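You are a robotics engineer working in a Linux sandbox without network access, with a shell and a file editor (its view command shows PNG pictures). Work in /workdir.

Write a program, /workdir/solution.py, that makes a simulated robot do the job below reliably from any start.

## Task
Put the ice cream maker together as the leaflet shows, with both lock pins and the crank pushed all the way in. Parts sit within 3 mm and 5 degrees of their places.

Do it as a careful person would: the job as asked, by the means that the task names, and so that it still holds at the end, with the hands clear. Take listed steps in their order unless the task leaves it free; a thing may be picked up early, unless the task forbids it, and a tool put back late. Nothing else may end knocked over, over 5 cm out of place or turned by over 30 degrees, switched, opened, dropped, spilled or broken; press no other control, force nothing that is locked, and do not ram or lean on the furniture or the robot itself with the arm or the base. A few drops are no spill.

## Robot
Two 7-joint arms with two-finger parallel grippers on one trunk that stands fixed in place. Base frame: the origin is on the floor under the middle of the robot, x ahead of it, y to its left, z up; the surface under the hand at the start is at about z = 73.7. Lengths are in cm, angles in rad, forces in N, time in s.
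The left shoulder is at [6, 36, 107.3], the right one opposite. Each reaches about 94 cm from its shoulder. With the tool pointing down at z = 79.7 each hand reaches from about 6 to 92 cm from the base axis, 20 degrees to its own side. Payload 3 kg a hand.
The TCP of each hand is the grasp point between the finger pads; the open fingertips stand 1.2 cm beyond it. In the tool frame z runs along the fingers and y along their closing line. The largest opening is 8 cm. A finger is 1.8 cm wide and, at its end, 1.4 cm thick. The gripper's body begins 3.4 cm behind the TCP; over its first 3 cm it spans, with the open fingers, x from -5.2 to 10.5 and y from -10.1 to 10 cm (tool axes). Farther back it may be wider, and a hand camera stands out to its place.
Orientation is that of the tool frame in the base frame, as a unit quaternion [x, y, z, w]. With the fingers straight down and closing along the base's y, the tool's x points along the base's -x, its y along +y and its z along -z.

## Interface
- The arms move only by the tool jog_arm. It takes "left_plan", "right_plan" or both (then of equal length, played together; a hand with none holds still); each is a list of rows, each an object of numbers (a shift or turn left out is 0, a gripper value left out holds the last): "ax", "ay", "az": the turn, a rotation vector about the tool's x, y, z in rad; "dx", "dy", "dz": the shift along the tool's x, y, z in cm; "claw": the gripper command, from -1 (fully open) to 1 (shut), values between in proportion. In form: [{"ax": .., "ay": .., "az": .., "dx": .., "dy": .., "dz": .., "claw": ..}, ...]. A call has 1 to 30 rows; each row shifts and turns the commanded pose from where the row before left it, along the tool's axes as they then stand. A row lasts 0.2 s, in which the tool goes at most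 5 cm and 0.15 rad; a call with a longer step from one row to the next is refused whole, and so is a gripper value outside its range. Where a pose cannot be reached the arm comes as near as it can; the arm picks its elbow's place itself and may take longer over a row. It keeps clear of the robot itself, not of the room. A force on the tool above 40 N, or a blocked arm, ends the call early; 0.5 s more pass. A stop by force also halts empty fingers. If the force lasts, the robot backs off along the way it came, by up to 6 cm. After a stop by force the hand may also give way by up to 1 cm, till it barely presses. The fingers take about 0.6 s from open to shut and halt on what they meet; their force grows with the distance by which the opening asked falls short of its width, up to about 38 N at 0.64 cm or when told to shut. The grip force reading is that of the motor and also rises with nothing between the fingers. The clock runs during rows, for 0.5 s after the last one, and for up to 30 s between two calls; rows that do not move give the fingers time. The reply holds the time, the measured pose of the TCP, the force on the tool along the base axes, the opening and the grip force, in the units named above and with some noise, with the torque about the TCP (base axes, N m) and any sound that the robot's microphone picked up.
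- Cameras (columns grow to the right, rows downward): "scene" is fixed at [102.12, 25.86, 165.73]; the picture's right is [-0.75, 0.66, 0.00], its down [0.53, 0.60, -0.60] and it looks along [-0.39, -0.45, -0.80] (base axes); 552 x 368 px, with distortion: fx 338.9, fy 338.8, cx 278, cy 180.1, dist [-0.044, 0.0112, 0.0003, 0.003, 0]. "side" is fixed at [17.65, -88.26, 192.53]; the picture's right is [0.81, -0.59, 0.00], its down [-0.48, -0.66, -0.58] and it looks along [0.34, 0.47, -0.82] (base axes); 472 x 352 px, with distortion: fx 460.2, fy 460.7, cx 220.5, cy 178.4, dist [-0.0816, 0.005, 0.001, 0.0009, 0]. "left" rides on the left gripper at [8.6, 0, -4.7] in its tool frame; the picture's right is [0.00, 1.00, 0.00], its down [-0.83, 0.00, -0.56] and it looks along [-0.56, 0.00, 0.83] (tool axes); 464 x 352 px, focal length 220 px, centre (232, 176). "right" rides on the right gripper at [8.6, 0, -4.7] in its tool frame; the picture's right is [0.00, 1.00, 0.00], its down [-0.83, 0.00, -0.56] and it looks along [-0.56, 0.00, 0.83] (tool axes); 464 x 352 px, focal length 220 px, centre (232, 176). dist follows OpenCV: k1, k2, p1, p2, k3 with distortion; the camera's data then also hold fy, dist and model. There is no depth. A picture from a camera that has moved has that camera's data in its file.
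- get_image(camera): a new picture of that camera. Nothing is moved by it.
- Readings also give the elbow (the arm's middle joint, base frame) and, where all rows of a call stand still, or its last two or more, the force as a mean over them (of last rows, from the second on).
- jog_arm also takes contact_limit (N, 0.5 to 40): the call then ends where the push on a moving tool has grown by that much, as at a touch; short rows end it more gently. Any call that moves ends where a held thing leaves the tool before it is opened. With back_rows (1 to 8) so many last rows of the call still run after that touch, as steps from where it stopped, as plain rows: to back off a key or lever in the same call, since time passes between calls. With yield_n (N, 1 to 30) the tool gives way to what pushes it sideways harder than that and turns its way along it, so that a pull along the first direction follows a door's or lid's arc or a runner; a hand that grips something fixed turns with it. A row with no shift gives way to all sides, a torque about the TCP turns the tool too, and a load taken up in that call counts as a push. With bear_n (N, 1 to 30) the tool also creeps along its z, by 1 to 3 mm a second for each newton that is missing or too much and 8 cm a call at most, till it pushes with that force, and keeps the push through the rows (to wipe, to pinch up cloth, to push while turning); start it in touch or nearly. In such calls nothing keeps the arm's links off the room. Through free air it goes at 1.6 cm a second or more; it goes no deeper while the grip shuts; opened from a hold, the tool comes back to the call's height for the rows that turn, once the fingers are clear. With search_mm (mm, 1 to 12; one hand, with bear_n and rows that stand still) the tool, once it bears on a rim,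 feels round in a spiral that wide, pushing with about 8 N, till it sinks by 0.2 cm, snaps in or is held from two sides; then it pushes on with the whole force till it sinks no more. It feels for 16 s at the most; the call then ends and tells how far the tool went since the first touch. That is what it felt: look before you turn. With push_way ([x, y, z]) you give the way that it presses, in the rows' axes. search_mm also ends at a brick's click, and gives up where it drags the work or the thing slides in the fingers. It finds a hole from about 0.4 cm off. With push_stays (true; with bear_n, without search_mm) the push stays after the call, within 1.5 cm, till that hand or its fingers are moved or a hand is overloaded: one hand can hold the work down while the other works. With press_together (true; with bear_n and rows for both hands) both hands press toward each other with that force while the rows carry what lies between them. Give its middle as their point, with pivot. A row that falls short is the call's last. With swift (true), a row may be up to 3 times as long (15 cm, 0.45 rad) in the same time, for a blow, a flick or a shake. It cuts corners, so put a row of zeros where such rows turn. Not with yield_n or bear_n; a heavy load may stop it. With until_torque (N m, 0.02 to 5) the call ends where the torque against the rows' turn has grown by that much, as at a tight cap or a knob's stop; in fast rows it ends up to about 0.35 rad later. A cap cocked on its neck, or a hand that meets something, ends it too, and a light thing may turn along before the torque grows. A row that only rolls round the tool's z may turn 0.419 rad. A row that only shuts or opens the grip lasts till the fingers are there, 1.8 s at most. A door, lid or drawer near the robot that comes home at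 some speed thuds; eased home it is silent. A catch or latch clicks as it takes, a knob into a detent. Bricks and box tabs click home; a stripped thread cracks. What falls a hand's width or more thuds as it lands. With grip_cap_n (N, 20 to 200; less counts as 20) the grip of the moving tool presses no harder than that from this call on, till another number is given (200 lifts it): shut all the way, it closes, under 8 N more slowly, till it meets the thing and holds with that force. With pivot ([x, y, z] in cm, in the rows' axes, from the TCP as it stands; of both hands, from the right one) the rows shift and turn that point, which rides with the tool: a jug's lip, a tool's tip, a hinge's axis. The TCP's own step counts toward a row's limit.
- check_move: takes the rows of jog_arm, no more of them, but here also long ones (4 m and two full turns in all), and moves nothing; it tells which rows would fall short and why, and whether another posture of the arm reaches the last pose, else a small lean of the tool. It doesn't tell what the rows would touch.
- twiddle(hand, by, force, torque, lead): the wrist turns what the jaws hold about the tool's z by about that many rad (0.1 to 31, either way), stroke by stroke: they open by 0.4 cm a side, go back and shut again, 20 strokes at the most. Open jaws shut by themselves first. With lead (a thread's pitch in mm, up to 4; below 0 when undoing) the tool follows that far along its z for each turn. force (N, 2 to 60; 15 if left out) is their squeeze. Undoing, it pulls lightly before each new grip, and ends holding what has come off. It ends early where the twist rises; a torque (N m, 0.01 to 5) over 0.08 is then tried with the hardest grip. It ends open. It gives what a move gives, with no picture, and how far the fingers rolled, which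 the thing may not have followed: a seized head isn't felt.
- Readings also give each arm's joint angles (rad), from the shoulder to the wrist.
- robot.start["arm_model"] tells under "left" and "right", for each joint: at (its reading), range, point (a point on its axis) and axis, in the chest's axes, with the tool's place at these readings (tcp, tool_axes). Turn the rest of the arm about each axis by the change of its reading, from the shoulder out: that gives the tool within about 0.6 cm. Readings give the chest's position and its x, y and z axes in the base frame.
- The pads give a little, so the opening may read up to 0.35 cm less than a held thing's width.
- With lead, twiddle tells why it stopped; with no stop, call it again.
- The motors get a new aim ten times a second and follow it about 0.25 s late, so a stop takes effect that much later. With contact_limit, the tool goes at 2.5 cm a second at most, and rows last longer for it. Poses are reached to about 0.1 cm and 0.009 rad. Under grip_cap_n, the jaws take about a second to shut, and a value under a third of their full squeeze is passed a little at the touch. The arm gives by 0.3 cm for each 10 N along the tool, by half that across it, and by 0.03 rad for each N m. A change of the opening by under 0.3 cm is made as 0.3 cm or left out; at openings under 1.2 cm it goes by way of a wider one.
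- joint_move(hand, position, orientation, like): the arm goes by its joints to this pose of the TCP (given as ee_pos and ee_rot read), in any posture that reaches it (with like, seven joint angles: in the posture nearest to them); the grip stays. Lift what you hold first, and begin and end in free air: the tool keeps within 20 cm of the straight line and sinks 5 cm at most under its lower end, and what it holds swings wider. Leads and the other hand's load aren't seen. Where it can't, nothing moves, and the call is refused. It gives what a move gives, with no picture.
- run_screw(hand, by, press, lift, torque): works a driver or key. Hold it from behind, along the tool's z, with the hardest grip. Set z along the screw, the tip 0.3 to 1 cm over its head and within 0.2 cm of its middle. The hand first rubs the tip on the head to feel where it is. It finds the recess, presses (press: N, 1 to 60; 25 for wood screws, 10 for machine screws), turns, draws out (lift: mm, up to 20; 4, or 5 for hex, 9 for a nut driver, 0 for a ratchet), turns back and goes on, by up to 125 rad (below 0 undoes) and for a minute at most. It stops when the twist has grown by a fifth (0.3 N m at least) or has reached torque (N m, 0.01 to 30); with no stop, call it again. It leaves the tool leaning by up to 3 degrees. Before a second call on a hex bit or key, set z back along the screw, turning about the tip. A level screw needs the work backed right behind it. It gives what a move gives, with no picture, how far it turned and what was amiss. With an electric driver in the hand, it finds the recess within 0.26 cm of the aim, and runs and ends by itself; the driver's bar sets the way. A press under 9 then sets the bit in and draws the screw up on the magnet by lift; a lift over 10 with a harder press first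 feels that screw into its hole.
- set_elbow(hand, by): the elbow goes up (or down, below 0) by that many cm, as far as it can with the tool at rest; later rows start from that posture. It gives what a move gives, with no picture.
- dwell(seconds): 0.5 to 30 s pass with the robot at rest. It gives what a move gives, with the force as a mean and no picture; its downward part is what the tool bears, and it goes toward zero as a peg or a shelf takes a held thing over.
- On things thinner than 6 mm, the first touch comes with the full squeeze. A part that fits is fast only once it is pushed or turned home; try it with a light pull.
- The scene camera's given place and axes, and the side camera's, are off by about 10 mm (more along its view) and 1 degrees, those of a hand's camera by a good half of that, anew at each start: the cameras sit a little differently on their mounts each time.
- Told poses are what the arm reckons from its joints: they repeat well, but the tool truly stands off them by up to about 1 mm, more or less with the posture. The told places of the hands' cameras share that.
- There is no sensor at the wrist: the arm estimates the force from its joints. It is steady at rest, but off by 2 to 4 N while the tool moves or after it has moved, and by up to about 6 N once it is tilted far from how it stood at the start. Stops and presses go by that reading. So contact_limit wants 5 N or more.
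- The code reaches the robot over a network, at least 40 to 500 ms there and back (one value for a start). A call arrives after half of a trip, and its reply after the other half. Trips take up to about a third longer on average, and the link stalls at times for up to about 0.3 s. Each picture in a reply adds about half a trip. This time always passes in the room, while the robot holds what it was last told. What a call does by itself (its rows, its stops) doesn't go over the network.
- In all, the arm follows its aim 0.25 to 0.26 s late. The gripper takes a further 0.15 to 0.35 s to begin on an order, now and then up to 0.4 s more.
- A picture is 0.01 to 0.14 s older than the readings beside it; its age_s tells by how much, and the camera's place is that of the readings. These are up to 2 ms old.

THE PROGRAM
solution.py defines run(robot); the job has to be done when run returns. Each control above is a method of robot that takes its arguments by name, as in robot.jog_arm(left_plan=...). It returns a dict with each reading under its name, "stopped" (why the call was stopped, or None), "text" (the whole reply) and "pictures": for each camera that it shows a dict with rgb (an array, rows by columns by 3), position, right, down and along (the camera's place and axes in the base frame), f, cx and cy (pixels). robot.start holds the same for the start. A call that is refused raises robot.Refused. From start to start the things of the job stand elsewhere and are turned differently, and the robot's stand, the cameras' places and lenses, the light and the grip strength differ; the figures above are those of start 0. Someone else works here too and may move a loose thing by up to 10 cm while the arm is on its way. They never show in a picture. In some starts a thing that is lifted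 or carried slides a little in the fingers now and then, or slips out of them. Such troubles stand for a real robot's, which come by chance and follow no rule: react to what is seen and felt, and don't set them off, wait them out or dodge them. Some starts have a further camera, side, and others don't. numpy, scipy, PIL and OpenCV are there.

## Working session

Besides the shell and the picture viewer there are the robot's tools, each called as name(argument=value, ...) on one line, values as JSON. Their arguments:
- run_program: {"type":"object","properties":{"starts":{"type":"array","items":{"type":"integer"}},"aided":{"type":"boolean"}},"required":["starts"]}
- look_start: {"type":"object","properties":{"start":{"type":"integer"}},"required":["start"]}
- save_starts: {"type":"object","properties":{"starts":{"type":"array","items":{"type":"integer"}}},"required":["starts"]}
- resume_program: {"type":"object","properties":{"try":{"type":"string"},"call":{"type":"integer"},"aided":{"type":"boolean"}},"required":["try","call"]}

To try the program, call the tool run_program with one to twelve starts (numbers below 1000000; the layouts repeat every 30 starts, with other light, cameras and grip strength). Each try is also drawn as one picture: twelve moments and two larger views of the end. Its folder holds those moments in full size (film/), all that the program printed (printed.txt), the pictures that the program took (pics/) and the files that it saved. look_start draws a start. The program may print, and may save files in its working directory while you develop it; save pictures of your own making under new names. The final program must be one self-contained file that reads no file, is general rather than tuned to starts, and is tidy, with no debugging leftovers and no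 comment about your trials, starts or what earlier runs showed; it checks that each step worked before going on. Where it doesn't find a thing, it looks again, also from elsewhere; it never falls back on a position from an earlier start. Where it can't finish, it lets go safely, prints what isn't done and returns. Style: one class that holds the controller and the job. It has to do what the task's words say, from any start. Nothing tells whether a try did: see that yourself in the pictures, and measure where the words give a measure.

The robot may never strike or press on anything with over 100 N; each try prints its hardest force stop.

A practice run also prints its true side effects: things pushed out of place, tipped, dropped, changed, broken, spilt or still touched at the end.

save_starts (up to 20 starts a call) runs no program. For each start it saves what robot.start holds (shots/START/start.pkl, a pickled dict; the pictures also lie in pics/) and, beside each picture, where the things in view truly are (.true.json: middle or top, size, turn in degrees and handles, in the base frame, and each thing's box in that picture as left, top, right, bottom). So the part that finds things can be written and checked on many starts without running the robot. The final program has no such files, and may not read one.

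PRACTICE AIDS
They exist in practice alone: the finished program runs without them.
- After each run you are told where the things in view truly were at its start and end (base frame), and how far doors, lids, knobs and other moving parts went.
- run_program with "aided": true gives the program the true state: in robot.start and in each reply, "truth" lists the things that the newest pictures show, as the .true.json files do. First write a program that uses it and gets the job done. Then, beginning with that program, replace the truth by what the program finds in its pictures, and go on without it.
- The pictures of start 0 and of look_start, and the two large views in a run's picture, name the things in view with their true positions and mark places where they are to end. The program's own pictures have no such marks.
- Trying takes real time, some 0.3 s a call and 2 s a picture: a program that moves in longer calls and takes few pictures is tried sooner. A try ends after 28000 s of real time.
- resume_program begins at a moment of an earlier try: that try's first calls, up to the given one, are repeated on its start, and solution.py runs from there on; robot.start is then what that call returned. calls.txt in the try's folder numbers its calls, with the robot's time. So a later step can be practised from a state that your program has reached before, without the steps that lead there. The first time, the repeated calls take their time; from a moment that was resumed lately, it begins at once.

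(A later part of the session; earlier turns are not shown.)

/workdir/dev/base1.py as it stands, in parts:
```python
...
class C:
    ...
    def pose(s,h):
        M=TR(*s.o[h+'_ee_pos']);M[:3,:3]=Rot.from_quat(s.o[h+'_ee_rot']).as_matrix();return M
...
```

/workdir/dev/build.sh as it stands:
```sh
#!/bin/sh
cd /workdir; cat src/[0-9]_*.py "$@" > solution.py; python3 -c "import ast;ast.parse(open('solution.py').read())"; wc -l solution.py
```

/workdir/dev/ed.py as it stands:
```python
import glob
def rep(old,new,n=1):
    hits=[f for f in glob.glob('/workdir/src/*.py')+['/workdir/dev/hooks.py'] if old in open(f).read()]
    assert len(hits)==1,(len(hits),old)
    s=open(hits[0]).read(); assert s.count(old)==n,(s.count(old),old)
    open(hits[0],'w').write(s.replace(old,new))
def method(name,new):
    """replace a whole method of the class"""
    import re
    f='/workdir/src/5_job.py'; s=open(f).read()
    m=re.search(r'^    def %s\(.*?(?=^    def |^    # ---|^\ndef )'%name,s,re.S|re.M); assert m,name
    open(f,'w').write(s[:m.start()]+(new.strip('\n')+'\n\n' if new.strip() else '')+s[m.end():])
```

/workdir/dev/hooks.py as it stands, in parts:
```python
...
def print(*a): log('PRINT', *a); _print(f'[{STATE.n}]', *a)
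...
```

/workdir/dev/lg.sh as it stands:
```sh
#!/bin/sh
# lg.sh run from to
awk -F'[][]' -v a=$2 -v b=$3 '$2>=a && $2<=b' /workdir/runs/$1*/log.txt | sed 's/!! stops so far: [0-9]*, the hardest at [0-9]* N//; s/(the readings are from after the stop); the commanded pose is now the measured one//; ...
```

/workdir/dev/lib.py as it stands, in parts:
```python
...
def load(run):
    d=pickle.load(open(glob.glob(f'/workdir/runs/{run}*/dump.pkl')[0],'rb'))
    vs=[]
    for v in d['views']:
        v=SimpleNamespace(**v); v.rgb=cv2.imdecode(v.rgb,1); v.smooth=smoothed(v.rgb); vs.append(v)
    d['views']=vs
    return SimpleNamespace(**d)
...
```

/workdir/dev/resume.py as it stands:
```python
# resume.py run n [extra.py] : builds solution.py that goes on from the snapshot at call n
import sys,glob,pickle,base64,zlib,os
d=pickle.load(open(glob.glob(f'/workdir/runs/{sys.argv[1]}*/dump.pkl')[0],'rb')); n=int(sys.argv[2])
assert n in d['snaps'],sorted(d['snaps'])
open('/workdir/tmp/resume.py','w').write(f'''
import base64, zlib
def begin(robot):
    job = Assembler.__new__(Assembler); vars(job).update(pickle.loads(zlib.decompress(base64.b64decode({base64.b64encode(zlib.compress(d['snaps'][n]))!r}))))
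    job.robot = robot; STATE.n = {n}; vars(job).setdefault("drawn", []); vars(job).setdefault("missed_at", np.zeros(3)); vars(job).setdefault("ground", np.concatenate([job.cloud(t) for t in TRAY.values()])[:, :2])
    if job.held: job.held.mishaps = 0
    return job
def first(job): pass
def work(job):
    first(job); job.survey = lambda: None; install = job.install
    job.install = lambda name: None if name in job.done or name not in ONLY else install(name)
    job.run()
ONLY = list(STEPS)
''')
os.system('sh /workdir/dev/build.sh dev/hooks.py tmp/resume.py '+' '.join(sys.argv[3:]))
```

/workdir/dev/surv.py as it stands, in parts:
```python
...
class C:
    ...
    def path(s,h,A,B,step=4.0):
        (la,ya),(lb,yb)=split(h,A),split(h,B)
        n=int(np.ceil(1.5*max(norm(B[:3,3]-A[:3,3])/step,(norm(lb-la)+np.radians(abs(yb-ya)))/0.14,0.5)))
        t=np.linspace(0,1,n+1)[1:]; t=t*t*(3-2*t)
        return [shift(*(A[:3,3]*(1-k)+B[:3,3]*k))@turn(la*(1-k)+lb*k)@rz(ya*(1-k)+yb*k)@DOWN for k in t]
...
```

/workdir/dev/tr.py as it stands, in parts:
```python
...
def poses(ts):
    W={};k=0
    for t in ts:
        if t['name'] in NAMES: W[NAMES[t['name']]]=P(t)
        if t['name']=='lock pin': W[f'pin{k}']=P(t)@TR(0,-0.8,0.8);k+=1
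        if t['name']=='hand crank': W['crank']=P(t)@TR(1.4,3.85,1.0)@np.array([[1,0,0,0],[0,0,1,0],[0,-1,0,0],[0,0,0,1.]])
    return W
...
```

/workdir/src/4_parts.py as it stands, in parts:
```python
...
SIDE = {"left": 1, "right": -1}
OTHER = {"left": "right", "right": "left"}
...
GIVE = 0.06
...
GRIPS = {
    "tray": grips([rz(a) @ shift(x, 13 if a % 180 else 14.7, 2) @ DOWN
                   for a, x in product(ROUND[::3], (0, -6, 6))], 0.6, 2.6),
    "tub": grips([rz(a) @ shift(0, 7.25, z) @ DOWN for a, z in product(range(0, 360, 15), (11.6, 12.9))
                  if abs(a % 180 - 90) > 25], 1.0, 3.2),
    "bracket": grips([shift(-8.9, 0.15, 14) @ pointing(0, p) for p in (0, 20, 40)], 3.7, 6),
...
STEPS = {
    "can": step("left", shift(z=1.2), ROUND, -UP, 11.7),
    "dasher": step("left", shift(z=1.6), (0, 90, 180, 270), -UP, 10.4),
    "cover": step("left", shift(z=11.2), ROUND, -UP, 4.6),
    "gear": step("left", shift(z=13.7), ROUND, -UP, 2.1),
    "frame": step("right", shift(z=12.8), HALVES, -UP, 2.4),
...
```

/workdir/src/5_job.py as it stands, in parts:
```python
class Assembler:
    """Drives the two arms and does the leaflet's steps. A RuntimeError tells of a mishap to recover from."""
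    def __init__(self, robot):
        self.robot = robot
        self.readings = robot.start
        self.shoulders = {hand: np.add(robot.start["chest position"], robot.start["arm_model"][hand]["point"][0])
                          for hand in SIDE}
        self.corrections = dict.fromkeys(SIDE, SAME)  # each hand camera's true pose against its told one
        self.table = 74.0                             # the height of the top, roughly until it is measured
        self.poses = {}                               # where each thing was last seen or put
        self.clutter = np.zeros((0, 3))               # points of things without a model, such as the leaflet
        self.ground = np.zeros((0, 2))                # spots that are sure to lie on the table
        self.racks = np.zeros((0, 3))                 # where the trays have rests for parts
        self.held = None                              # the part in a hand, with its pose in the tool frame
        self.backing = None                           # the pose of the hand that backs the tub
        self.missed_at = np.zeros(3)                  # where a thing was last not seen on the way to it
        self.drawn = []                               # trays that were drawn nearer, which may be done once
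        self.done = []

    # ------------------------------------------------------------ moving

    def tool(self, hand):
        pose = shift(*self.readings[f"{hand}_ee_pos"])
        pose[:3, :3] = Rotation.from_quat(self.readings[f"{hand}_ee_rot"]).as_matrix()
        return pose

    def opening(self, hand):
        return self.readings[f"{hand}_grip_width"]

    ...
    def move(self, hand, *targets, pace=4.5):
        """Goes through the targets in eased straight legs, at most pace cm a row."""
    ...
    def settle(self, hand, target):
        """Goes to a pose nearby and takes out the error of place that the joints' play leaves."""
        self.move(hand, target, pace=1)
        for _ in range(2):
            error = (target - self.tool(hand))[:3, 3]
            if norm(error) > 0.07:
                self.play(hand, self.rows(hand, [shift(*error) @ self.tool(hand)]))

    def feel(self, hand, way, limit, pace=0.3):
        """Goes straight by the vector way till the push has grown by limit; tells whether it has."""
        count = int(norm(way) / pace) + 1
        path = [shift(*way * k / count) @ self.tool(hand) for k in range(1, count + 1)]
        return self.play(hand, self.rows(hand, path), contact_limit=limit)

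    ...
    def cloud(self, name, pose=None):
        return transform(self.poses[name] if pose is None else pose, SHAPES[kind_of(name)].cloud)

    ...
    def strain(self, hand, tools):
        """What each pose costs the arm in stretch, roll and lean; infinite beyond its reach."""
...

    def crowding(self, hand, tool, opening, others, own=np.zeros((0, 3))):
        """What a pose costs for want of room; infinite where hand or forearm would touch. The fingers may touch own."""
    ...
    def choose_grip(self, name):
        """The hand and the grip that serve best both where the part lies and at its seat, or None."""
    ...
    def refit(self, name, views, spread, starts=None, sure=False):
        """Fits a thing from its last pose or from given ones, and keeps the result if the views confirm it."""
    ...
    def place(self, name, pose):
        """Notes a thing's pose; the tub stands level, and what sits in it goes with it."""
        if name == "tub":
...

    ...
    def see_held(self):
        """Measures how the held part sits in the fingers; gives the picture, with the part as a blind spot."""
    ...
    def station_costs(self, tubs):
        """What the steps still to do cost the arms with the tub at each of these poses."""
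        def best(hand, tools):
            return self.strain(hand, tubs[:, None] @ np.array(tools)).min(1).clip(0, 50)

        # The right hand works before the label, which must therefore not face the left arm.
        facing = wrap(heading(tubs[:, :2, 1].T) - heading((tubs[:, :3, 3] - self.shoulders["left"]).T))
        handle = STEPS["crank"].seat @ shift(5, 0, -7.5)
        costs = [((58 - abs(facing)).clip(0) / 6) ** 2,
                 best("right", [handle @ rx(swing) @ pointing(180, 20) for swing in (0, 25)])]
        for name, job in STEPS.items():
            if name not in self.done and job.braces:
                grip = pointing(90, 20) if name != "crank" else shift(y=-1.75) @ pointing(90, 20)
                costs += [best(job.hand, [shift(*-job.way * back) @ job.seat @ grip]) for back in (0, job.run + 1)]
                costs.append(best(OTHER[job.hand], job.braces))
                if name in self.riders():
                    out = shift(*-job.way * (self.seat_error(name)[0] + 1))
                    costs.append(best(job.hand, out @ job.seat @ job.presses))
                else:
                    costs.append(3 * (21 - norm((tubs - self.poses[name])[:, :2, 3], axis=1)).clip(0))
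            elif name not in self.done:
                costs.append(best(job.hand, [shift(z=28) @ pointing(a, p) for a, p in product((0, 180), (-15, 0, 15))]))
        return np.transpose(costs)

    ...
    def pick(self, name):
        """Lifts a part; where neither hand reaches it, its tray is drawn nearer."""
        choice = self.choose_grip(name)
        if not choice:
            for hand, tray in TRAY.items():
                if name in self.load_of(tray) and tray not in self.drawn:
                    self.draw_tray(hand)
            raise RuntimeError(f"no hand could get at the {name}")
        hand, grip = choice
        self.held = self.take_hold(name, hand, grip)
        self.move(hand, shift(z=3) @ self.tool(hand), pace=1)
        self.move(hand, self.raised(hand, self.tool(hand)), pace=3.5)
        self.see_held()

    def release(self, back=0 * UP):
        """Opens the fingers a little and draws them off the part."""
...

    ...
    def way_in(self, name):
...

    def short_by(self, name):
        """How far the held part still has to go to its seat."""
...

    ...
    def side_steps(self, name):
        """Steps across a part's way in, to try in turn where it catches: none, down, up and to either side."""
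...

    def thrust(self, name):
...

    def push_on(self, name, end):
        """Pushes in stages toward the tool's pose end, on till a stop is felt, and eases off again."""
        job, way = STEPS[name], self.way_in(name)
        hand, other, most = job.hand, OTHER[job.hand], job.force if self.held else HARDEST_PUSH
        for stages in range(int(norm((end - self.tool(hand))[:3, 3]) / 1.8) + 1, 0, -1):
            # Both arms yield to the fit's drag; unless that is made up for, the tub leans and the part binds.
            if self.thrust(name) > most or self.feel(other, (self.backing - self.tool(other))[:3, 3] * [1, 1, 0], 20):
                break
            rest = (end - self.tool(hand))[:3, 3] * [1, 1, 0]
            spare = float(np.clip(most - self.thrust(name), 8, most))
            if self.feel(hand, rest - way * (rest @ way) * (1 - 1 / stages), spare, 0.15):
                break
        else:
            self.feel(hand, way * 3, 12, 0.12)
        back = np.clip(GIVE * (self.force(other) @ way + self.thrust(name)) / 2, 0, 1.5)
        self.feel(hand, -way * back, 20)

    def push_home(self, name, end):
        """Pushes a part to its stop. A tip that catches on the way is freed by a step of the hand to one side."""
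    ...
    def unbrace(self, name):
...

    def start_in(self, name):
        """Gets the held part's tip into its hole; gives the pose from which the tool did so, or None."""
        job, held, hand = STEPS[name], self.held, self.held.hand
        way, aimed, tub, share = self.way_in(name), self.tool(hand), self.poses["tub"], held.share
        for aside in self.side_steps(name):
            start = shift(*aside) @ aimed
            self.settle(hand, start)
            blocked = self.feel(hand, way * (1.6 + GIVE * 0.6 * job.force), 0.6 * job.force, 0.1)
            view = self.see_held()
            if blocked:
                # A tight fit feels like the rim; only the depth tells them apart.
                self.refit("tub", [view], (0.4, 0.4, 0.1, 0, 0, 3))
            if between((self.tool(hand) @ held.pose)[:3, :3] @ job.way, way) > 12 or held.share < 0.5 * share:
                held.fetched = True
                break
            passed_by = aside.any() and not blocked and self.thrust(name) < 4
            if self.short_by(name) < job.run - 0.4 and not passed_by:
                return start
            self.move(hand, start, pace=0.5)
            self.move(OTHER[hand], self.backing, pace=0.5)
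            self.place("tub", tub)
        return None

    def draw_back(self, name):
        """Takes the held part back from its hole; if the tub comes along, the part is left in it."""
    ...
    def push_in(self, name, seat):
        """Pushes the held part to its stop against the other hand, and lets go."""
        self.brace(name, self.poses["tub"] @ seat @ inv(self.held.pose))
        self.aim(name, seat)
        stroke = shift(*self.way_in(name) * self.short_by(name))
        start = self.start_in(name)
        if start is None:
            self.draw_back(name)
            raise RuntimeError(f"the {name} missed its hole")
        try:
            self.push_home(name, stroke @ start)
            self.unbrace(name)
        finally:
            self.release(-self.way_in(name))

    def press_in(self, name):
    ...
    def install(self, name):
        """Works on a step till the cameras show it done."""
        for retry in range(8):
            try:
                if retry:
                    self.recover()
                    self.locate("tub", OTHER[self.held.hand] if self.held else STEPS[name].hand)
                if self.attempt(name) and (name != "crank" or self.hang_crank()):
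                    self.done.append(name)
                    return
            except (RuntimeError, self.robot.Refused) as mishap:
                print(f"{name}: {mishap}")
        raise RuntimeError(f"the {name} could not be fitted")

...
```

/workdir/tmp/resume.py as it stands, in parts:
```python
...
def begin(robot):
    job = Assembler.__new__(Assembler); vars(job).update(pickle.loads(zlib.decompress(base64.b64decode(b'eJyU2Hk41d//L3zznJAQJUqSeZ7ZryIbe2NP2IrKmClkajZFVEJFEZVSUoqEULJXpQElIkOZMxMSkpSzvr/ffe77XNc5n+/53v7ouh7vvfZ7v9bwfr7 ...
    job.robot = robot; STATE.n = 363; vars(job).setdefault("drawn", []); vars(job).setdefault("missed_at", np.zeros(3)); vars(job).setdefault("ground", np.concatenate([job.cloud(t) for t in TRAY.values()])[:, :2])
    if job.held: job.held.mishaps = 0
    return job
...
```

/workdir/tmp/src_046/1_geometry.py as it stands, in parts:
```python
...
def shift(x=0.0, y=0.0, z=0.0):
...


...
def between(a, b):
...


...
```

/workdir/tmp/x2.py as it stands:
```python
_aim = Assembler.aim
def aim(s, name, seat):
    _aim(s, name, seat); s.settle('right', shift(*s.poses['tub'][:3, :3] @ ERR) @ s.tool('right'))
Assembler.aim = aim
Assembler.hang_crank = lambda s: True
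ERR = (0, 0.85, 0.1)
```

View /workdir/runs/056_start392/film.png

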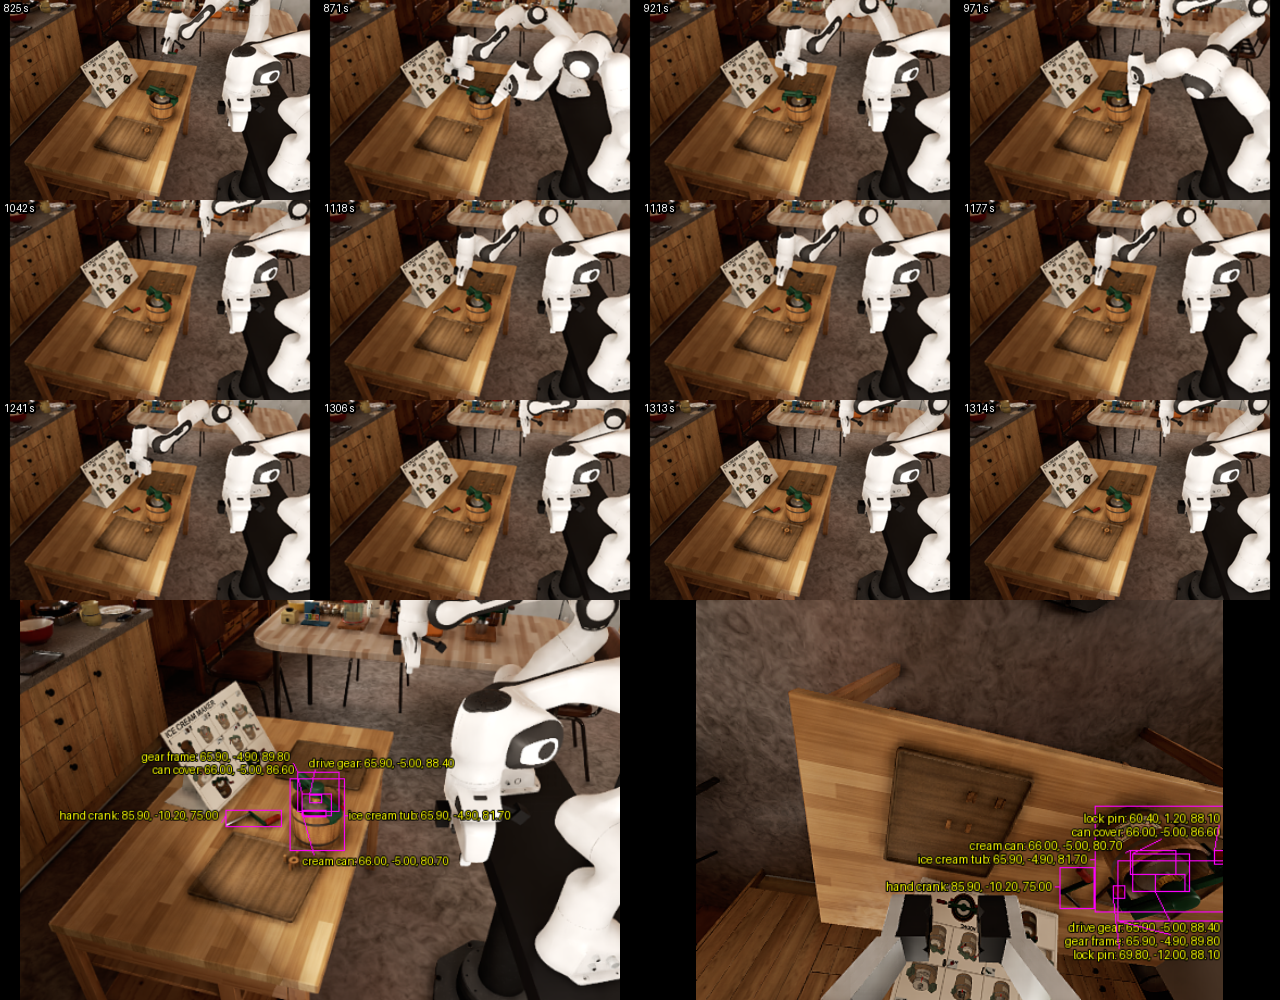

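```bash
cd /workdir; ls dev; cat > tmp/g.py <<'EOF'
import sys,pickle,glob
src=''.join(open(f).read() for f in sorted(glob.glob('src/[0-9]_*.py')))
exec(src)
np.set_printoptions(suppress=True,precision=1,linewidth=200)
d=pickle.load(open('runs/056_start392/dump.pkl','rb')); print(sorted(d['snaps']))
s=Assembler.__new__(Assembler); vars(s).update(pickle.loads(d['snaps'][sorted(d['snaps'])[-1]]))
print(s.poses['crank'], s.poses['tub'][:3,3], s.clutter.min(0), s.clutter.max(0))
for hand in SIDE:
    tools=[s.poses['crank']@g.pose for g in GRIPS['crank']]
    st=s.strain(hand,tools)
    for i in np.where(st<np.inf)[0]:
        g=GRIPS['crank'][i]; t=tools[i]
        parts=np.concatenate([s.cloud(n) for n in s.poses if n!='crank' and 'tray' not in n])
        print(hand,g.pose[:3,3],t[:3,3],t[:3,2],round(st[i],1),'clutter',s.crowding(hand,t,g.opening,s.clutter),'parts',s.crowding(hand,t,g.opening,parts),'own',s.crowding(hand,t,g.opening,np.zeros((1,3)),s.cloud('crank')))
EOF
python3 tmp/g.py
```

```text
ba.py
base0.py
base1.py
blur.py
build.sh
cam.py
dims.py
dims2.py
dims3.py
drag.py
drop.py
ed.py
exp1.py
exp2.py
exp3.py
fr.py
fr2.py
fr3.py
fr4.py
fr5.py
frstat.py
geartest.py
geo.py
hc.py
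heldpin.py
heldset.py
heldtest.py
hooks.py
hv.py
label.py
lg.sh
lib.py
map.py
margins.py
miss.py
mont.py
mounts.py
pads.py
plan.py
resume.py
rival.py
shares.py
sharp.py
show.py
slides.py
surv.py
survset.py
tr.py
tubtest.py
[363, 418, 471, 483, 496, 508, 521, 533]
[[ -0.7  -0.    0.7  87.4]
 [ -0.7   0.   -0.7 -14. ]
 [ -0.   -1.   -0.   74.9]
 [  0.    0.    0.    1. ]] [65.9 -4.9 74. ] [ 94.5 -31.6  77.7] [100.9 -21.3  88.3]
right [ 0.3 -0.6 -1.8] [ 86.  -13.   75.6] [ 0.4 -0.5 -0.8] 12.7 clutter inf parts inf own inf
right [ 0.3 -0.6 -1.8] [ 86.  -13.   75.6] [ 0.4 -0.5 -0.8] 12.1 clutter 0.6108774645923005 parts inf own inf
right [ 3.3 -0.5 -7.5] [ 80.  -10.7  75.5] [-0.  0. -1.] 6.4 clutter 0.15283681935740304 parts inf own 0.2133161260872973
right [ 3.3 -0.6 -7.5] [ 80.  -10.7  75.7] [ 0.1  0.1 -1. ] 1.6 clutter 0.17692707945916847 parts inf own 0.23741397679180795
right [ 3.3 -0.7 -7.5] [ 80.  -10.7  75.8] [ 0.2  0.2 -0.9] 0.6 clutter 0.39407705728951775 parts inf own 0.39407705728951775
right [ 3.3 -0.7 -7.5] [ 80.  -10.7  75.8] [ 0.4  0.4 -0.9] 0.9 clutter inf parts inf own inf
right [ 3.3 -0.7 -7.5] [ 80.  -10.7  75.8] [ 0.5  0.4 -0.8] 1.6 clutter inf parts inf own inf
right [-3. -1.  0.] [ 89.7 -12.   75.9] [ 0.5  0.4 -0.8] 9.4 clutter inf parts inf own inf
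```

```bash
cd /workdir; cat > tmp/e.py <<'EOF'
import sys; sys.path.insert(0,'dev')
from ed import *
rep('''        self.done = []

''','''        self.cramped = None                           # the part that no hand could get at
        self.done = []

''')
rep('''        for name, job in STEPS.items():
            if name not in self.done and job.braces:
''','''        if self.cramped:
            costs.append(3 * (22 - cKDTree(self.cloud(self.cramped)[:, :2]).query(tubs[:, :2, 3])[0]).clip(0))
        for name, job in STEPS.items():
            if name not in self.done and job.braces:
''')
rep('''        choice = self.choose_grip(name)
        if not choice:
''','''        choice = self.choose_grip(name)
        self.cramped = None if choice else name
        if not choice:
''')
rep('''            if self.feel(hand, rest - way * (rest @ way) * (1 - 1 / stages), spare, 0.15):
                break
''','''            stopped = self.feel(hand, rest - way * (rest @ way) * (1 - 1 / stages), spare, 0.15)
            if self.held and self.opening(hand) > self.held.width + 0.3:
                self.held.fetched = True
                raise RuntimeError(f"the {name} twists in the fingers")
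            if stopped:
                break
''')
method('start_in','''    def start_in(self, name):
        """Gets the held part's tip into its hole; gives the pose from which the tool did so."""
        job, held, hand, other = STEPS[name], self.held, self.held.hand, OTHER[self.held.hand]
        way, aimed, tub, share = self.way_in(name), self.tool(hand), self.poses["tub"], held.share
        for aside in self.side_steps(name):
            start = shift(*aside) @ aimed
            self.settle(hand, start)
            blocked = self.feel(hand, way * (1.6 + GIVE * 0.6 * job.force), 0.6 * job.force, 0.1)
            view = self.see_held()
            if blocked:
                # A tight fit feels like the rim; only the depth in the leaning tub tells them apart.
                self.place("tub", shift(*way * ((self.tool(other) - self.backing)[:3, 3] @ way)) @ tub)
                self.refit("tub", [view], (0.3, 0.3, 0.1, 0, 0, 3))
            if between((self.tool(hand) @ held.pose)[:3, :3] @ job.way, way) > 12 or held.share < 0.5 * share:
                held.fetched = True
                break
            passed_by = aside.any() and not blocked and self.thrust(name) < 4
            if self.short_by(name) < job.run - 0.4 and not passed_by:
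                return start
            self.move(hand, start, pace=0.5)
            self.move(other, self.backing, pace=0.5)
            self.place("tub", tub)
        raise RuntimeError(f"the {name} missed its hole")
''')
rep('''        start = self.start_in(name)
        if start is None:
            self.draw_back(name)
            raise RuntimeError(f"the {name} missed its hole")
        try:
            self.push_home(name, stroke @ start)
            self.unbrace(name)
        finally:
            self.release(-self.way_in(name))
''','''        try:
            self.push_home(name, stroke @ self.start_in(name))
        except RuntimeError:
            self.draw_back(name)
            raise
        self.unbrace(name)
        self.release(-self.way_in(name))
''')
rep('for retry in range(8):','for retry in range(10):')
EOF
python3 tmp/e.py; sed -i 's/vars(job).setdefault("drawn", \[\]);/vars(job).setdefault("drawn", []); vars(job).setdefault("cramped", None);/' dev/resume.py; python3 dev/resume.py 046_start392 363 tmp/x2.py; awk 'length>120' src/*.py
```

```text
1725 solution.py
```

resume_program(try="046_start392", call=363, aided=true)

```text
start 392: the program ran to its end; ended at 1206 s after 160 calls; force stops 0; side effects: none; picture: runs/057_start392/film.png
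truly, at the start (base frame, cm): ice cream tub middle [76.1, -14.1, 81.7], turned -180.0 degrees; cream can middle [72.7, 19.9, 80.1], turned 171.0 degrees; dasher middle [72.0, 8.3, 81.8], turned -108.0 degrees; can cover middle [89.5, 15.3, 76.0], turned -108.0 degrees; drive gear middle [85.8, 3.9, 75.3], turned -108.0 degrees; gear frame middle [73.7, -48.9, 77.6], turned 63.0 degrees; lock pin middle [57.6, -34.0, 75.5], turned -104.0 degrees; lock pin middle [56.2, -39.8, 75.5], turned -104.0 degrees; hand crank middle [59.7, -45.6, 75.7], turned -104.0 degrees; gear tray middle [64.0, -44.3, 74.9], turned -104.0 degrees
truly, at the end (base frame, cm): ice cream tub middle [65.3, -7.0, 81.7], turned -31.0 degrees; cream can middle [65.2, -7.1, 80.7], turned -160.0 degrees; can cover middle [65.3, -7.0, 86.6], turned 132.0 degrees; drive gear middle [65.3, -7.0, 88.4], turned -79.0 degrees; gear frame middle [65.1, -7.0, 89.9], turned -31.0 degrees; lock pin middle [57.8, -3.5, 88.1], turned -32.0 degrees; lock pin middle [71.6, -12.0, 88.1], turned -31.0 degrees; hand crank middle [71.2, -15.3, 90.6], turned -32.0 degrees
[400] crank: the crank missed its hole
END can [-0. -0.1 -1. ] 0; cov [0. 0. 4.9] 0; gea [0. 0. 6.7] 0; fra [-0.2 -0.1 8.2] 4; pin [-8.2 -0.9 6.4] 10; pin [8. -1.  6.4] 14; cra [9.3 -4.1 8.9] 11
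cpu 51 pics 32 done 8 MB 307
```

```bash
cd /workdir; sh dev/lg.sh 057_start392 379 530 215 | grep -v 'look_at\|park\|>settle\|>brace'; grep -ho 'fra \[[^]]*\] [0-9]*' runs/04[2-6]*/printed.txt | sort | uniq -c
```

```text
[380] . r push_in>start_in>feel 28 t 858.8 [ 77.75 -18.19 92.45] F [ 5. -1. -2.] w 0.77 27.2 j 0.8 {'cl': 19.2} Fo [-0. 1. 1.] [54.01, -2.37, 89.1] !! stopped in row 22 (right hand): the force on the tool changed by
[381] held crank n=9 v=1 share 0.50 moved 0.03 err [-0.09 -0.04 -0.07] yaw -0.1 tilt 89.5/1 inhand [-1.69 0.3 1.13] short 5.91 askew 2
[381] refit FAIL framed tub n=1 v=1 share 0.23 moved 0.12 err [-0.14 -0. -0.1 ] yaw 1.7 tilt 0.0/1 short 6.26
[382] . r push_in>start_in>move 4 t 861.7 [ 78.57 -18.17 92.18] F [ 1. 0. -2.] w 0.77 27.3 j 0.8 Fo [-1. 0. 2.] [53.99, -2.35, 89.12] 
[383] . l push_in>start_in>move 2 t 863.1 [54.36 -2.43 89.24] F [-2. 0. 3.] w 0.0 21.1 j 0.4 Fo [ 1. 1. -2.] [78.57, -18.21, 92.19] 
[386] . r push_in>start_in>feel 28 t 871.2 [ 77.75 -18.32 91.95] F [ 7. -2. -2.] w 0.77 26.8 j 0.8 {'cl': 19.2} Fo [2. 1. 3.] [54.0, -2.38, 89.08] !! stopped in row 24 (right hand): the force on the tool changed by 
[387] held crank n=9 v=1 share 0.51 moved 0.02 err [-0.09 -0.05 -0.09] yaw -0.2 tilt 89.3/1 inhand [-1.69 0.3 1.15] short 5.98 askew 2
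[387] refit ok framed tub n=1 v=1 share 0.26 moved 0.30 err [-0.04 -0.06 -0.16] yaw -1.6 tilt 0.0/0 short 6.07
[388] . r push_in>start_in>move 4 t 874.2 [ 78.48 -18.13 91.59] F [ 1. 0. -1.] w 0.77 26.5 j 0.8 Fo [2. 1. 3.] [53.98, -2.35, 89.1] 
[389] . l push_in>start_in>move 2 t 875.6 [54.29 -2.48 89.25] F [-2. 2. 3.] w 0.0 20.9 j 0.4 Fo [ 1. 1. -1.] [78.47, -18.13, 91.59] 
[392] . r push_in>start_in>feel 28 t 883.8 [ 77.69 -18.2 92.93] F [ 6. -1. -1.] w 0.77 26.6 j 0.8 {'cl': 19.2} Fo [0. 0. 3.] [54.0, -2.4, 89.09] !! stopped in row 23 (right hand): the force on the tool changed by as
[393] held crank n=9 v=1 share 0.48 moved 0.49 err [-0. 0.04 -0.07] yaw 0.4 tilt 89.2/1 inhand [-1.72 0.28 1.08] short 5.86 askew 1
[393] refit FAIL framed tub n=1 v=1 share 0.23 moved 0.19 err [-0.07 0.04 -0.11] yaw -0.6 tilt 0.0/1 short 6.20
[394] . r push_in>start_in>move 4 t 886.8 [ 78.55 -18.18 92.74] F [-1. 0. -1.] w 0.77 26.9 j 0.8 Fo [-0. 0. 3.] [53.98, -2.37, 89.1] 
[395] . l push_in>start_in>move 2 t 888.2 [54.27 -2.48 89.22] F [-3. 2. 2.] w 0.0 21.3 j 0.4 Fo [-1. 0. -1.] [78.55, -18.2, 92.77] 
[397] . r push_in>start_in>feel 28 t 896.1 [ 77.08 -17.07 92.29] F [12. -3. -3.] w 1.23 27.0 j 0.8 {'cl': 19.2} Fo [-10. 5. 3.] [54.05, -2.43, 89.16] 
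[398] held crank n=34 v=1 share 0.56 moved 0.68 err [-0.2 -0.05 -0.05] yaw 2.2 tilt 88.8/2 inhand [-1.8 -0.12 1.21] short 5.16 askew 15
[399] . r push_in>draw_back>move 8 t 900.1 [ 78.72 -17.53 92.09] F [-6. 6. -2.] w 0.77 27.0 j 0.8 Fo [0. 0. 4.] [54.33, -2.52, 89.29] 
[400] held crank n=32 v=1 share 0.56 moved 0.33 err [ 0.06 -0. -0.02] yaw -0.4 tilt 88.0/2 inhand [-1.91 0.26 1.15] short 6.35 askew 1
[400] refit FAIL framed tub n=2 v=1 share 0.07 moved 0.08 err [-1.19 -1.07 -0.23] yaw -2.1 tilt 0.0/1 short 6.35
[400] PRINT crank: the crank missed its hole
[402] . l <lambda>>recover>move 6 t 906.1 [54.34 -2.45 96.91] F [-0. 0. 2.] w 0.0 20.7 j 0.6 
[403] . r <lambda>>recover>move 5 t 908.1 [ 78.97 -17.79 97.72] F [-0. 1. -4.] w 0.77 27.1 j 0.8 
[409] refit FAIL framed tub n=1 v=2 share 0.16 moved 0.77 err [-0.78 -1.26 -0.04] yaw -0.5 tilt 0.0/0 short 9.58
[409] refit ok framed tub n=6 v=2 share 0.37 moved 0.16 err [-0.02 0.05 -0.1 ] yaw 179.8 tilt 0.0/0 short -30.18
[413] refit ok framed tub n=1 v=2 share 0.48 moved 0.08 err [-0.01 -0.02 -0.04] yaw 0.1 tilt 0.0/0 short 8.16
[413] ATTEMPT crank t=940.7
[413] SEAT
[414] SETDOWN
[416] . r set_down>travel>move 16 t 958.4 [ 72. -43.85 81.47] F [ 1. 2. -1.] w 0.77 26.6 j 0.6 
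[417] held crank n=9 v=1 share 0.51 moved 0.33 err [-0. 0.08 -0.07] yaw -0.4 tilt 94.4/5 inhand [-1.89 0.29 1.48] short 13.95 askew 31
[419] . r set_down>feel 27 t 966.5 [ 71.99 -44. 76.52] F [-1. 2. 0.] w 0.77 27.1 j 0.5 {'cl': 7} !! stopped in row 25 (right hand): the force on the tool changed by as much as was asked; the commanded pose now lies 
[419] release short 14.06
[420] . r set_down>release>set_fingers 1 t 968.2 [ 71.86 -44. 76.52] F [-1. 2. -0.] w 1.75 0.0 j 0.5 
[421] . r set_down>release>move 4 t 969.9 [ 71.09 -44.47 80.42] F [-0. 2. -2.] w 1.75 0.1 j 0.6 
[423] . l <lambda>>recover>move 1 t 973.0 [ 38.02 42.02 112.19] F [0. 3. 2.] w 0.0 21.0 j 0.1 
[424] . r <lambda>>recover>move 13 t 976.6 [ 71.02 -44.53 96.98] F [ 2. 1. -0.] w 1.75 0.2 j 0.9 
[426] UNWIND right [-0.984, -0.937, 0.611, 2.585, 0.492, 1.419, -0.672] [-0.141, -0.749, -0.045, 2.615, -0.021, 1.271, -0.164] []
[430] refit ok framed tub n=1 v=2 share 0.37 moved 0.10 err [-0.04 0.04 -0.11] yaw 0.0 tilt 0.0/0
[430] ATTEMPT crank t=991.4
[434] refit ok crank n=1 v=2 share 0.50 moved 0.23 err [0.03 0.04 0.02] yaw -0.1 tilt 92.0/2
[435] grip crank right [ 0.32 -0.49 -1.75] lean [ 5. -6. 0.] roll -9 strain 0.1
[436] . r pick>take_hold>set_fingers 1 t 1005.8 [ 66.95 -44.18 97.06] F [1. 2. 0.] w 2.17 0.0 j 0.1 
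[437] . r pick>take_hold>travel>move 8 t 1008.4 [ 71.72 -44.28 97.06] F [-2. 3. 0.] w 2.17 0.0 j 0.2 
[438] refit ok crank n=1 v=1 share 0.53 moved 0.06 err [0.04 0.01 0.04] yaw -0.5 tilt 92.1/2
[439] . r pick>take_hold>move 6 t 1011.4 [ 71.89 -44.23 79.96] F [ 0. 1. -1.] w 2.17 0.1 j 0.2 
[440] refit ok crank n=1 v=1 share 0.56 moved 0.17 err [-0.09 0.05 0.04] yaw 0.3 tilt 92.4/2
[442] . r pick>take_hold>creep 15 t 1017.3 [ 72.16 -43.84 76.09] F [-1. 0. -0.] w 2.17 0.1 j 0.2 {'cl': 7} 
[443] . r pick>take_hold>set_fingers 1 t 1018.9 [ 72.18 -43.87 76.08] F [-1. -0. 2.] w 0.77 26.7 j 0.2 
[444] . r pick>move 5 t 1020.9 [ 72.09 -43.76 79.02] F [ 1. 2. -2.] w 0.77 26.9 j 0.2 
[445] . r pick>move 8 t 1023.5 [ 72.12 -43.75 97.07] F [ 1. 1. -2.] w 0.77 27.2 j 0.2 
[446] held crank n=35 v=1 share 0.51 moved 0.05 err [-0.09 0.07 -0.05] yaw 0.2 tilt 92.3/2 inhand [-1.67 0.41 0.9 ] short 13.80 askew 30
[446] SEAT
[452] refit ok framed tub n=1 v=1 share 0.48 moved 0.16 err [ 0.1 -0.04 -0.06] yaw 0.4 tilt 0.0/0 short 8.63
[456] . r push_in>aim>aim>travel>move 17 t 1045.0 [ 81.74 -20.74 95.75] F [-1. 1. -1.] w 0.77 27.4 j 0.3 
[457] held crank n=34 v=1 share 0.51 moved 0.46 err [-0.04 -0.02 -0.63] yaw 0.1 tilt 98.2/0 inhand [-1.66 0.29 0.91] short 9.66 askew 0
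[458] . r push_in>aim>aim>move 3 t 1048.1 [ 77.61 -16.06 95.86] F [ 1. 1. -0.] w 0.77 27.5 j 0.4 
[459] held crank n=9 v=1 share 0.50 moved 0.08 err [-0.01 -0. 0.01] yaw 0.4 tilt 90.1/0 inhand [-1.71 0.31 0.85] short 3.74 askew 0
[459] refit ok framed tub n=1 v=2 share 0.32 moved 0.21 err [-0.07 0.05 -0.16] yaw -1.0 tilt 0.0/0 short 3.92
[460] . r push_in>aim>aim>move 4 t 1051.4 [ 80.02 -18.04 91.7 ] F [-0. 2. -0.] w 0.77 27.0 j 0.3 
[461] held crank n=9 v=1 share 0.48 moved 0.03 err [ 0.01 -0.03 -0.03] yaw 0.2 tilt 89.6/1 inhand [-1.72 0.28 0.84] short 7.06 askew 1
[469] . r push_in>start_in>feel 28 t 1065.8 [ 79.31 -16.98 92.14] F [ 6. -2. -3.] w 0.77 27.1 j 0.4 {'cl': 19.2} Fo [0. 0. 3.] [55.51, -1.47, 89.12] !! stopped in row 21 (right hand): the force on the tool changed b
[470] held crank n=9 v=1 share 0.49 moved 0.49 err [-0.03 0.03 -0.02] yaw 0.5 tilt 89.6/1 inhand [-1.71 0.26 0.91] short 6.02 askew 3
[470] refit ok framed tub n=1 v=1 share 0.24 moved 0.20 err [-0.05 0.06 -0.2 ] yaw -1.1 tilt 0.0/0 short 6.15
[471] . r push_in>start_in>move 3 t 1068.6 [ 80.1 -16.95 91.82] F [ 0. 2. -3.] w 0.77 26.9 j 0.4 Fo [1. 1. 3.] [55.48, -1.47, 89.12] 
[472] . l push_in>start_in>move 2 t 1070.0 [55.72 -1.58 89.26] F [-2. 2. 3.] w 0.0 21.0 j 0.3 Fo [ 0. 2. -3.] [80.1, -16.96, 91.84] 
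[475] . r push_in>start_in>feel 28 t 1077.3 [ 79.35 -17.23 91.53] F [ 6. -1. -2.] w 0.77 27.4 j 0.4 {'cl': 19.2} Fo [0. 1. 2.] [55.56, -1.55, 89.17] !! stopped in row 20 (right hand): the force on the tool changed b
[476] held crank n=9 v=1 share 0.48 moved 0.02 err [-0.09 -0.04 -0.04] yaw -0.0 tilt 89.0/1 inhand [-1.71 0.27 0.89] short 6.16 askew 2
[476] refit FAIL framed tub n=1 v=1 share 0.22 moved 0.21 err [-0.06 0.15 -0.19] yaw -2.5 tilt 0.0/0 short 6.39
[477] . r push_in>start_in>move 3 t 1080.2 [ 80.05 -16.86 91.39] F [-1. 1. -1.] w 0.77 26.5 j 0.4 Fo [0. 1. 2.] [55.54, -1.52, 89.18] 
[478] . l push_in>start_in>move 1 t 1081.3 [55.72 -1.59 89.26] F [-2. 1. 3.] w 0.0 21.4 j 0.4 Fo [-1. 1. -2.] [80.05, -16.88, 91.39] 
[482] . r push_in>start_in>feel 28 t 1090.1 [ 79.3 -16.98 92.74] F [ 6. -1. -2.] w 0.77 27.0 j 0.4 {'cl': 19.2} Fo [0. 1. 2.] [55.47, -1.47, 89.09] !! stopped in row 20 (right hand): the force on the tool changed by
[483] held crank n=9 v=1 share 0.49 moved 0.05 err [-0.08 -0.1 -0.03] yaw -0.3 tilt 89.1/2 inhand [-1.67 0.29 0.86] short 5.98 askew 3
[483] refit ok framed tub n=1 v=1 share 0.24 moved 0.09 err [-0.18 0.11 -0.29] yaw -2.3 tilt 0.0/0 short 6.24
[484] . r push_in>start_in>move 3 t 1092.8 [ 80.04 -16.94 92.41] F [-1. 2. -0.] w 0.77 26.8 j 0.4 Fo [-0. 0. 1.] [55.43, -1.44, 89.1] 
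[485] . l push_in>start_in>move 2 t 1094.1 [55.66 -1.63 89.28] F [-2. 3. 2.] w 0.0 21.3 j 0.4 Fo [-1. 2. -0.] [80.05, -16.95, 92.4] 
[487] . r push_in>start_in>feel 28 t 1101.1 [ 79.58 -16.47 92.15] F [ 6. 0. -2.] w 0.77 26.5 j 0.3 {'cl': 19.2} Fo [0. 2. 2.] [55.4, -1.52, 89.1] !! stopped in row 22 (right hand): the force on the tool changed by a
[488] held crank n=9 v=1 share 0.51 moved 0.01 err [-0. -0.09 -0.03] yaw 0.7 tilt 88.9/2 inhand [-1.67 0.29 0.87] short 5.95 askew 2
[488] refit FAIL framed tub n=1 v=1 share 0.21 moved 0.20 err [-0.1 0.08 -0.27] yaw -2.0 tilt 0.0/0 short 6.33
[489] . r push_in>start_in>move 3 t 1103.9 [ 80.23 -16.46 91.82] F [-0. 3. -0.] w 0.77 27.0 j 0.4 Fo [0. 2. 2.] [55.38, -1.48, 89.12] 
[490] . l push_in>start_in>move 2 t 1105.3 [55.64 -1.61 89.25] F [-6. 6. 3.] w 0.0 21.1 j 0.3 Fo [-0. 3. -0.] [80.22, -16.46, 91.84] 
[492] . r push_in>start_in>feel 28 t 1113.0 [ 78.5 -17.07 92.07] F [ 5. -2. -3.] w 0.77 26.5 j 0.4 {'cl': 19.2} Fo [-0. 2. 2.] [55.56, -1.56, 89.16] !! stopped in row 27 (right hand): the force on the tool changed b
[493] held crank n=9 v=1 share 0.49 moved 0.01 err [-0.07 -0.02 -0.04] yaw 0.4 tilt 88.5/2 inhand [-1.67 0.29 0.86] short 5.31 askew 2
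[493] refit ok framed tub n=1 v=1 share 0.28 moved 0.23 err [ 0.04 0. -0.06] yaw -1.9 tilt 0.0/0 short 5.33
[494] . l push_in>push_home>push_on>feel 1 t 1115.4 [55.66 -1.54 89.11] F [-2. 2. 2.] w 0.0 21.3 j 0.4 {'cl': 20} Fo [ 5. -2. -3.] [78.5, -17.06, 92.08] 
[495] . r push_in>push_home>push_on>feel 12 t 1118.7 [ 77.55 -16.48 92.36] F [17. -8. -1.] w 0.77 27.4 j 0.4 {'cl': 26.700053746955927} Fo [-13. 8. 2.] [55.39, -1.42, 89.02] 
[496] . l push_in>push_home>push_on>feel 2 t 1120.1 [55.65 -1.58 88.99] F [-15. 9. 3.] w 0.0 21.0 j 0.4 {'cl': 20} Fo [17. -8. -2.] [77.54, -16.49, 92.28] 
[497] . r push_in>push_home>push_on>feel 15 t 1123.3 [ 77.07 -16.43 92.44] F [ 4. -1. -2.] w 0.77 26.8 j 0.4 {'cl': 13.629872603075377} Fo [-0. 2. 3.] [55.37, -1.52, 88.81] !! stopped in row 11 (right hand): the for
[498] . r push_in>push_home>push_on>feel 1 t 1124.5 [ 77.18 -16.49 92.4 ] F [ 4. -0. -2.] w 0.77 27.6 j 0.3 {'cl': 20} Fo [-0. 2. 2.] [55.35, -1.49, 88.81] 
[502] . l push_in>push_home>move 2 t 1129.6 [55.79 -1.65 89.26] F [-2. 1. 3.] w 0.0 20.8 j 0.4 Fo [-6. 5. 1.] [78.03, -16.44, 91.86] 
[503] . l push_in>push_home>push_on>feel 1 t 1130.8 [55.77 -1.55 89.27] F [-2. 1. 3.] w 0.0 21.2 j 0.3 {'cl': 20} Fo [-6. 5. 1.] [78.03, -16.45, 91.86] 
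[504] . r push_in>push_home>push_on>feel 11 t 1134.0 [ 77.33 -16.56 92.02] F [13. -6. 1.] w 0.77 26.8 j 0.4 {'cl': 32.0} Fo [-8. 5. 2.] [55.62, -1.49, 89.18] 
[505] . l push_in>push_home>push_on>feel 1 t 1135.2 [55.66 -1.53 89.18] F [-10. 7. 3.] w 0.0 21.2 j 0.4 {'cl': 20} Fo [14. -7. -0.] [77.37, -16.61, 91.98] 
[506] . r push_in>push_home>push_on>feel 14 t 1139.0 [ 75.99 -15.43 92.14] F [ 18. -12. 0.] w 0.77 27.3 j 0.4 {'cl': 16.0664393090443} Fo [-15. 10. 2.] [55.49, -1.47, 89.07] 
[507] . l push_in>push_home>push_on>feel 2 t 1140.4 [55.66 -1.58 89.04] F [-19. 12. 3.] w 0.0 21.3 j 0.4 {'cl': 20} Fo [ 20. -12. -2.] [76.01, -15.46, 92.07] 
[508] . r push_in>push_home>push_on>feel 16 t 1144.6 [ 74.08 -14.15 92.07] F [ 18. -13. -1.] w 0.77 27.1 j 0.4 {'cl': 8.95127614755993} Fo [-20. 12. 2.] [55.66, -1.58, 89.05] 
[509] . r push_in>push_home>push_on>feel 26 t 1147.7 [ 73.66 -14.24 92.27] F [ 4. -0. -2.] w 0.77 27.0 j 0.4 {'cl': 12} Fo [-0. -0. 1.] [55.41, -1.47, 88.88] !! stopped in row 11 (right hand): the force on the tool 
[510] . r push_in>push_home>push_on>feel 1 t 1148.8 [ 73.72 -14.27 92.19] F [ 3. -2. -2.] w 0.77 27.1 j 0.4 {'cl': 20} Fo [ 0. -0. 1.] [55.38, -1.45, 88.88] 
[511] . l push_in>unbrace>move 4 t 1150.6 [54.09 -0.69 88.91] F [-2. 2. 2.] w 0.0 20.5 j 0.4 Fo [ 3. -1. -3.] [73.69, -14.27, 92.21] 
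[511] release short -0.24
[512] . r push_in>release>set_fingers 1 t 1152.6 [ 73.73 -14.29 92.26] F [-1. 0. -1.] w 1.78 0.0 j 0.4 Fo [-2. 2. 2.] [54.08, -0.68, 88.91] 
[513] . r push_in>release>move 5 t 1154.6 [ 74.12 -15.08 96.3 ] F [ 0. 2. -2.] w 1.78 0.1 j 0.4 Fo [-2. 2. 1.] [54.08, -0.68, 88.9] 
[518] refit ok framed tub n=1 v=2 share 0.36 moved 0.17 err [-0.13 -0. -0.11] yaw -0.5 tilt 0.0/0
[518] refit ok crank n=361 v=2 share 0.60 moved 1.08 err [-0. -0.05 -0.22] yaw 0.6 tilt 78.5/11
[518] INSPECT crank True [0. 0.16 1. ] [ 0. -0.14 -0.03]
[520] . l work>withdraw>recover>move 1 t 1199.7 [ 37.93 41.97 112.04] F [-0. 0. 1.] w 0.0 20.6 j 0.1 
[521] . r work>withdraw>recover>move 1 t 1200.9 [ 68.92 -10.95 100.95] F [1. 1. 0.] w 1.78 0.0 j 0.3 
      3 fra [-0.  0.  8.1] 0
      1 fra [-0.  0.1 8.1] 0
      1 fra [-0. -0.1 8.2] 3
      1 fra [-0.1 -0.  8.1] 0
      3 fra [-0.1 -0.1 8.1] 0
      4 fra [-0.1 0.  8.1] 0
     16 fra [-0.1 0.1 8.1] 0
      1 fra [0. -0.  8.1] 0
      6 fra [0. 0. 8.1] 0
      1 fra [0. 0.1 8.1] 0
      3 fra [0.1 0.1 8.1] 0
```

```bash
cd /workdir; grep -l 'fra \[[^]]*\] 3' runs/04[2-6]*/printed.txt; head -3 runs/056_start392/calls.txt; python3 dev/resume.py 056_start392 418
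```

```text
runs/046_start392/printed.txt
1 2.0 s jog_arm
2 3.1 s jog_arm
3 5.7 s jog_arm
1719 solution.py
```

resume_program(try="056_start392", call=418, aided=true)

```text
start 392: the program ran to its end; ended at 1479 s after 193 calls; force stops 0; side effects: none; picture: runs/058_start392/film.png
truly, at the start (base frame, cm): ice cream tub middle [76.1, -14.1, 81.7], turned -180.0 degrees; cream can middle [72.7, 19.9, 80.1], turned 171.0 degrees; dasher middle [72.0, 8.3, 81.8], turned -108.0 degrees; can cover middle [89.5, 15.3, 76.0], turned -108.0 degrees; drive gear middle [85.8, 3.9, 75.3], turned -108.0 degrees; gear frame middle [73.7, -48.9, 77.6], turned 63.0 degrees; lock pin middle [57.6, -34.0, 75.5], turned -104.0 degrees; lock pin middle [56.2, -39.8, 75.5], turned -104.0 degrees; hand crank middle [59.7, -45.6, 75.7], turned -104.0 degrees; gear tray middle [64.0, -44.3, 74.9], turned -104.0 degrees
truly, at the end (base frame, cm): ice cream tub middle [61.3, -19.3, 81.7], turned -68.0 degrees; cream can middle [61.4, -19.3, 80.7], turned 161.0 degrees; can cover middle [61.4, -19.4, 86.6], turned 94.0 degrees; drive gear middle [61.4, -19.3, 88.4], turned -113.0 degrees; gear frame middle [61.3, -19.2, 89.8], turned -68.0 degrees; lock pin middle [57.4, -12.0, 88.1], turned -68.0 degrees; lock pin middle [63.5, -27.0, 88.1], turned -68.0 degrees; hand crank middle [85.9, -10.2, 75.0], turned -138.0 degrees
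[463] crank: no hand could get at the crank
[508] crank: no hand could get at the crank
[521] crank: no hand could get at the crank
[533] crank: no hand could get at the crank
[545] crank: no hand could get at the crank
[558] crank: no hand could get at the crank
[570] crank: no hand could get at the crank
[582] crank: no hand could get at the crank
[595] crank: no hand could get at the crank
[607] crank: no hand could get at the crank
[607] Stopped: the crank could not be fitted. Not done: crank
END can [0.  0.1 -1. ] 0; cov [0.1 0.1 4.9] 0; gea [0. 0.1 6.7] 0; fra [-0.1 0.  8.1] 0; pin [-8.2 -0.9 6.4] 17; pin [8. -0.8 6.4] 9; cra [0.8 26.2 -6.7] 2
cpu 201 pics 60 done 7 MB 378
```

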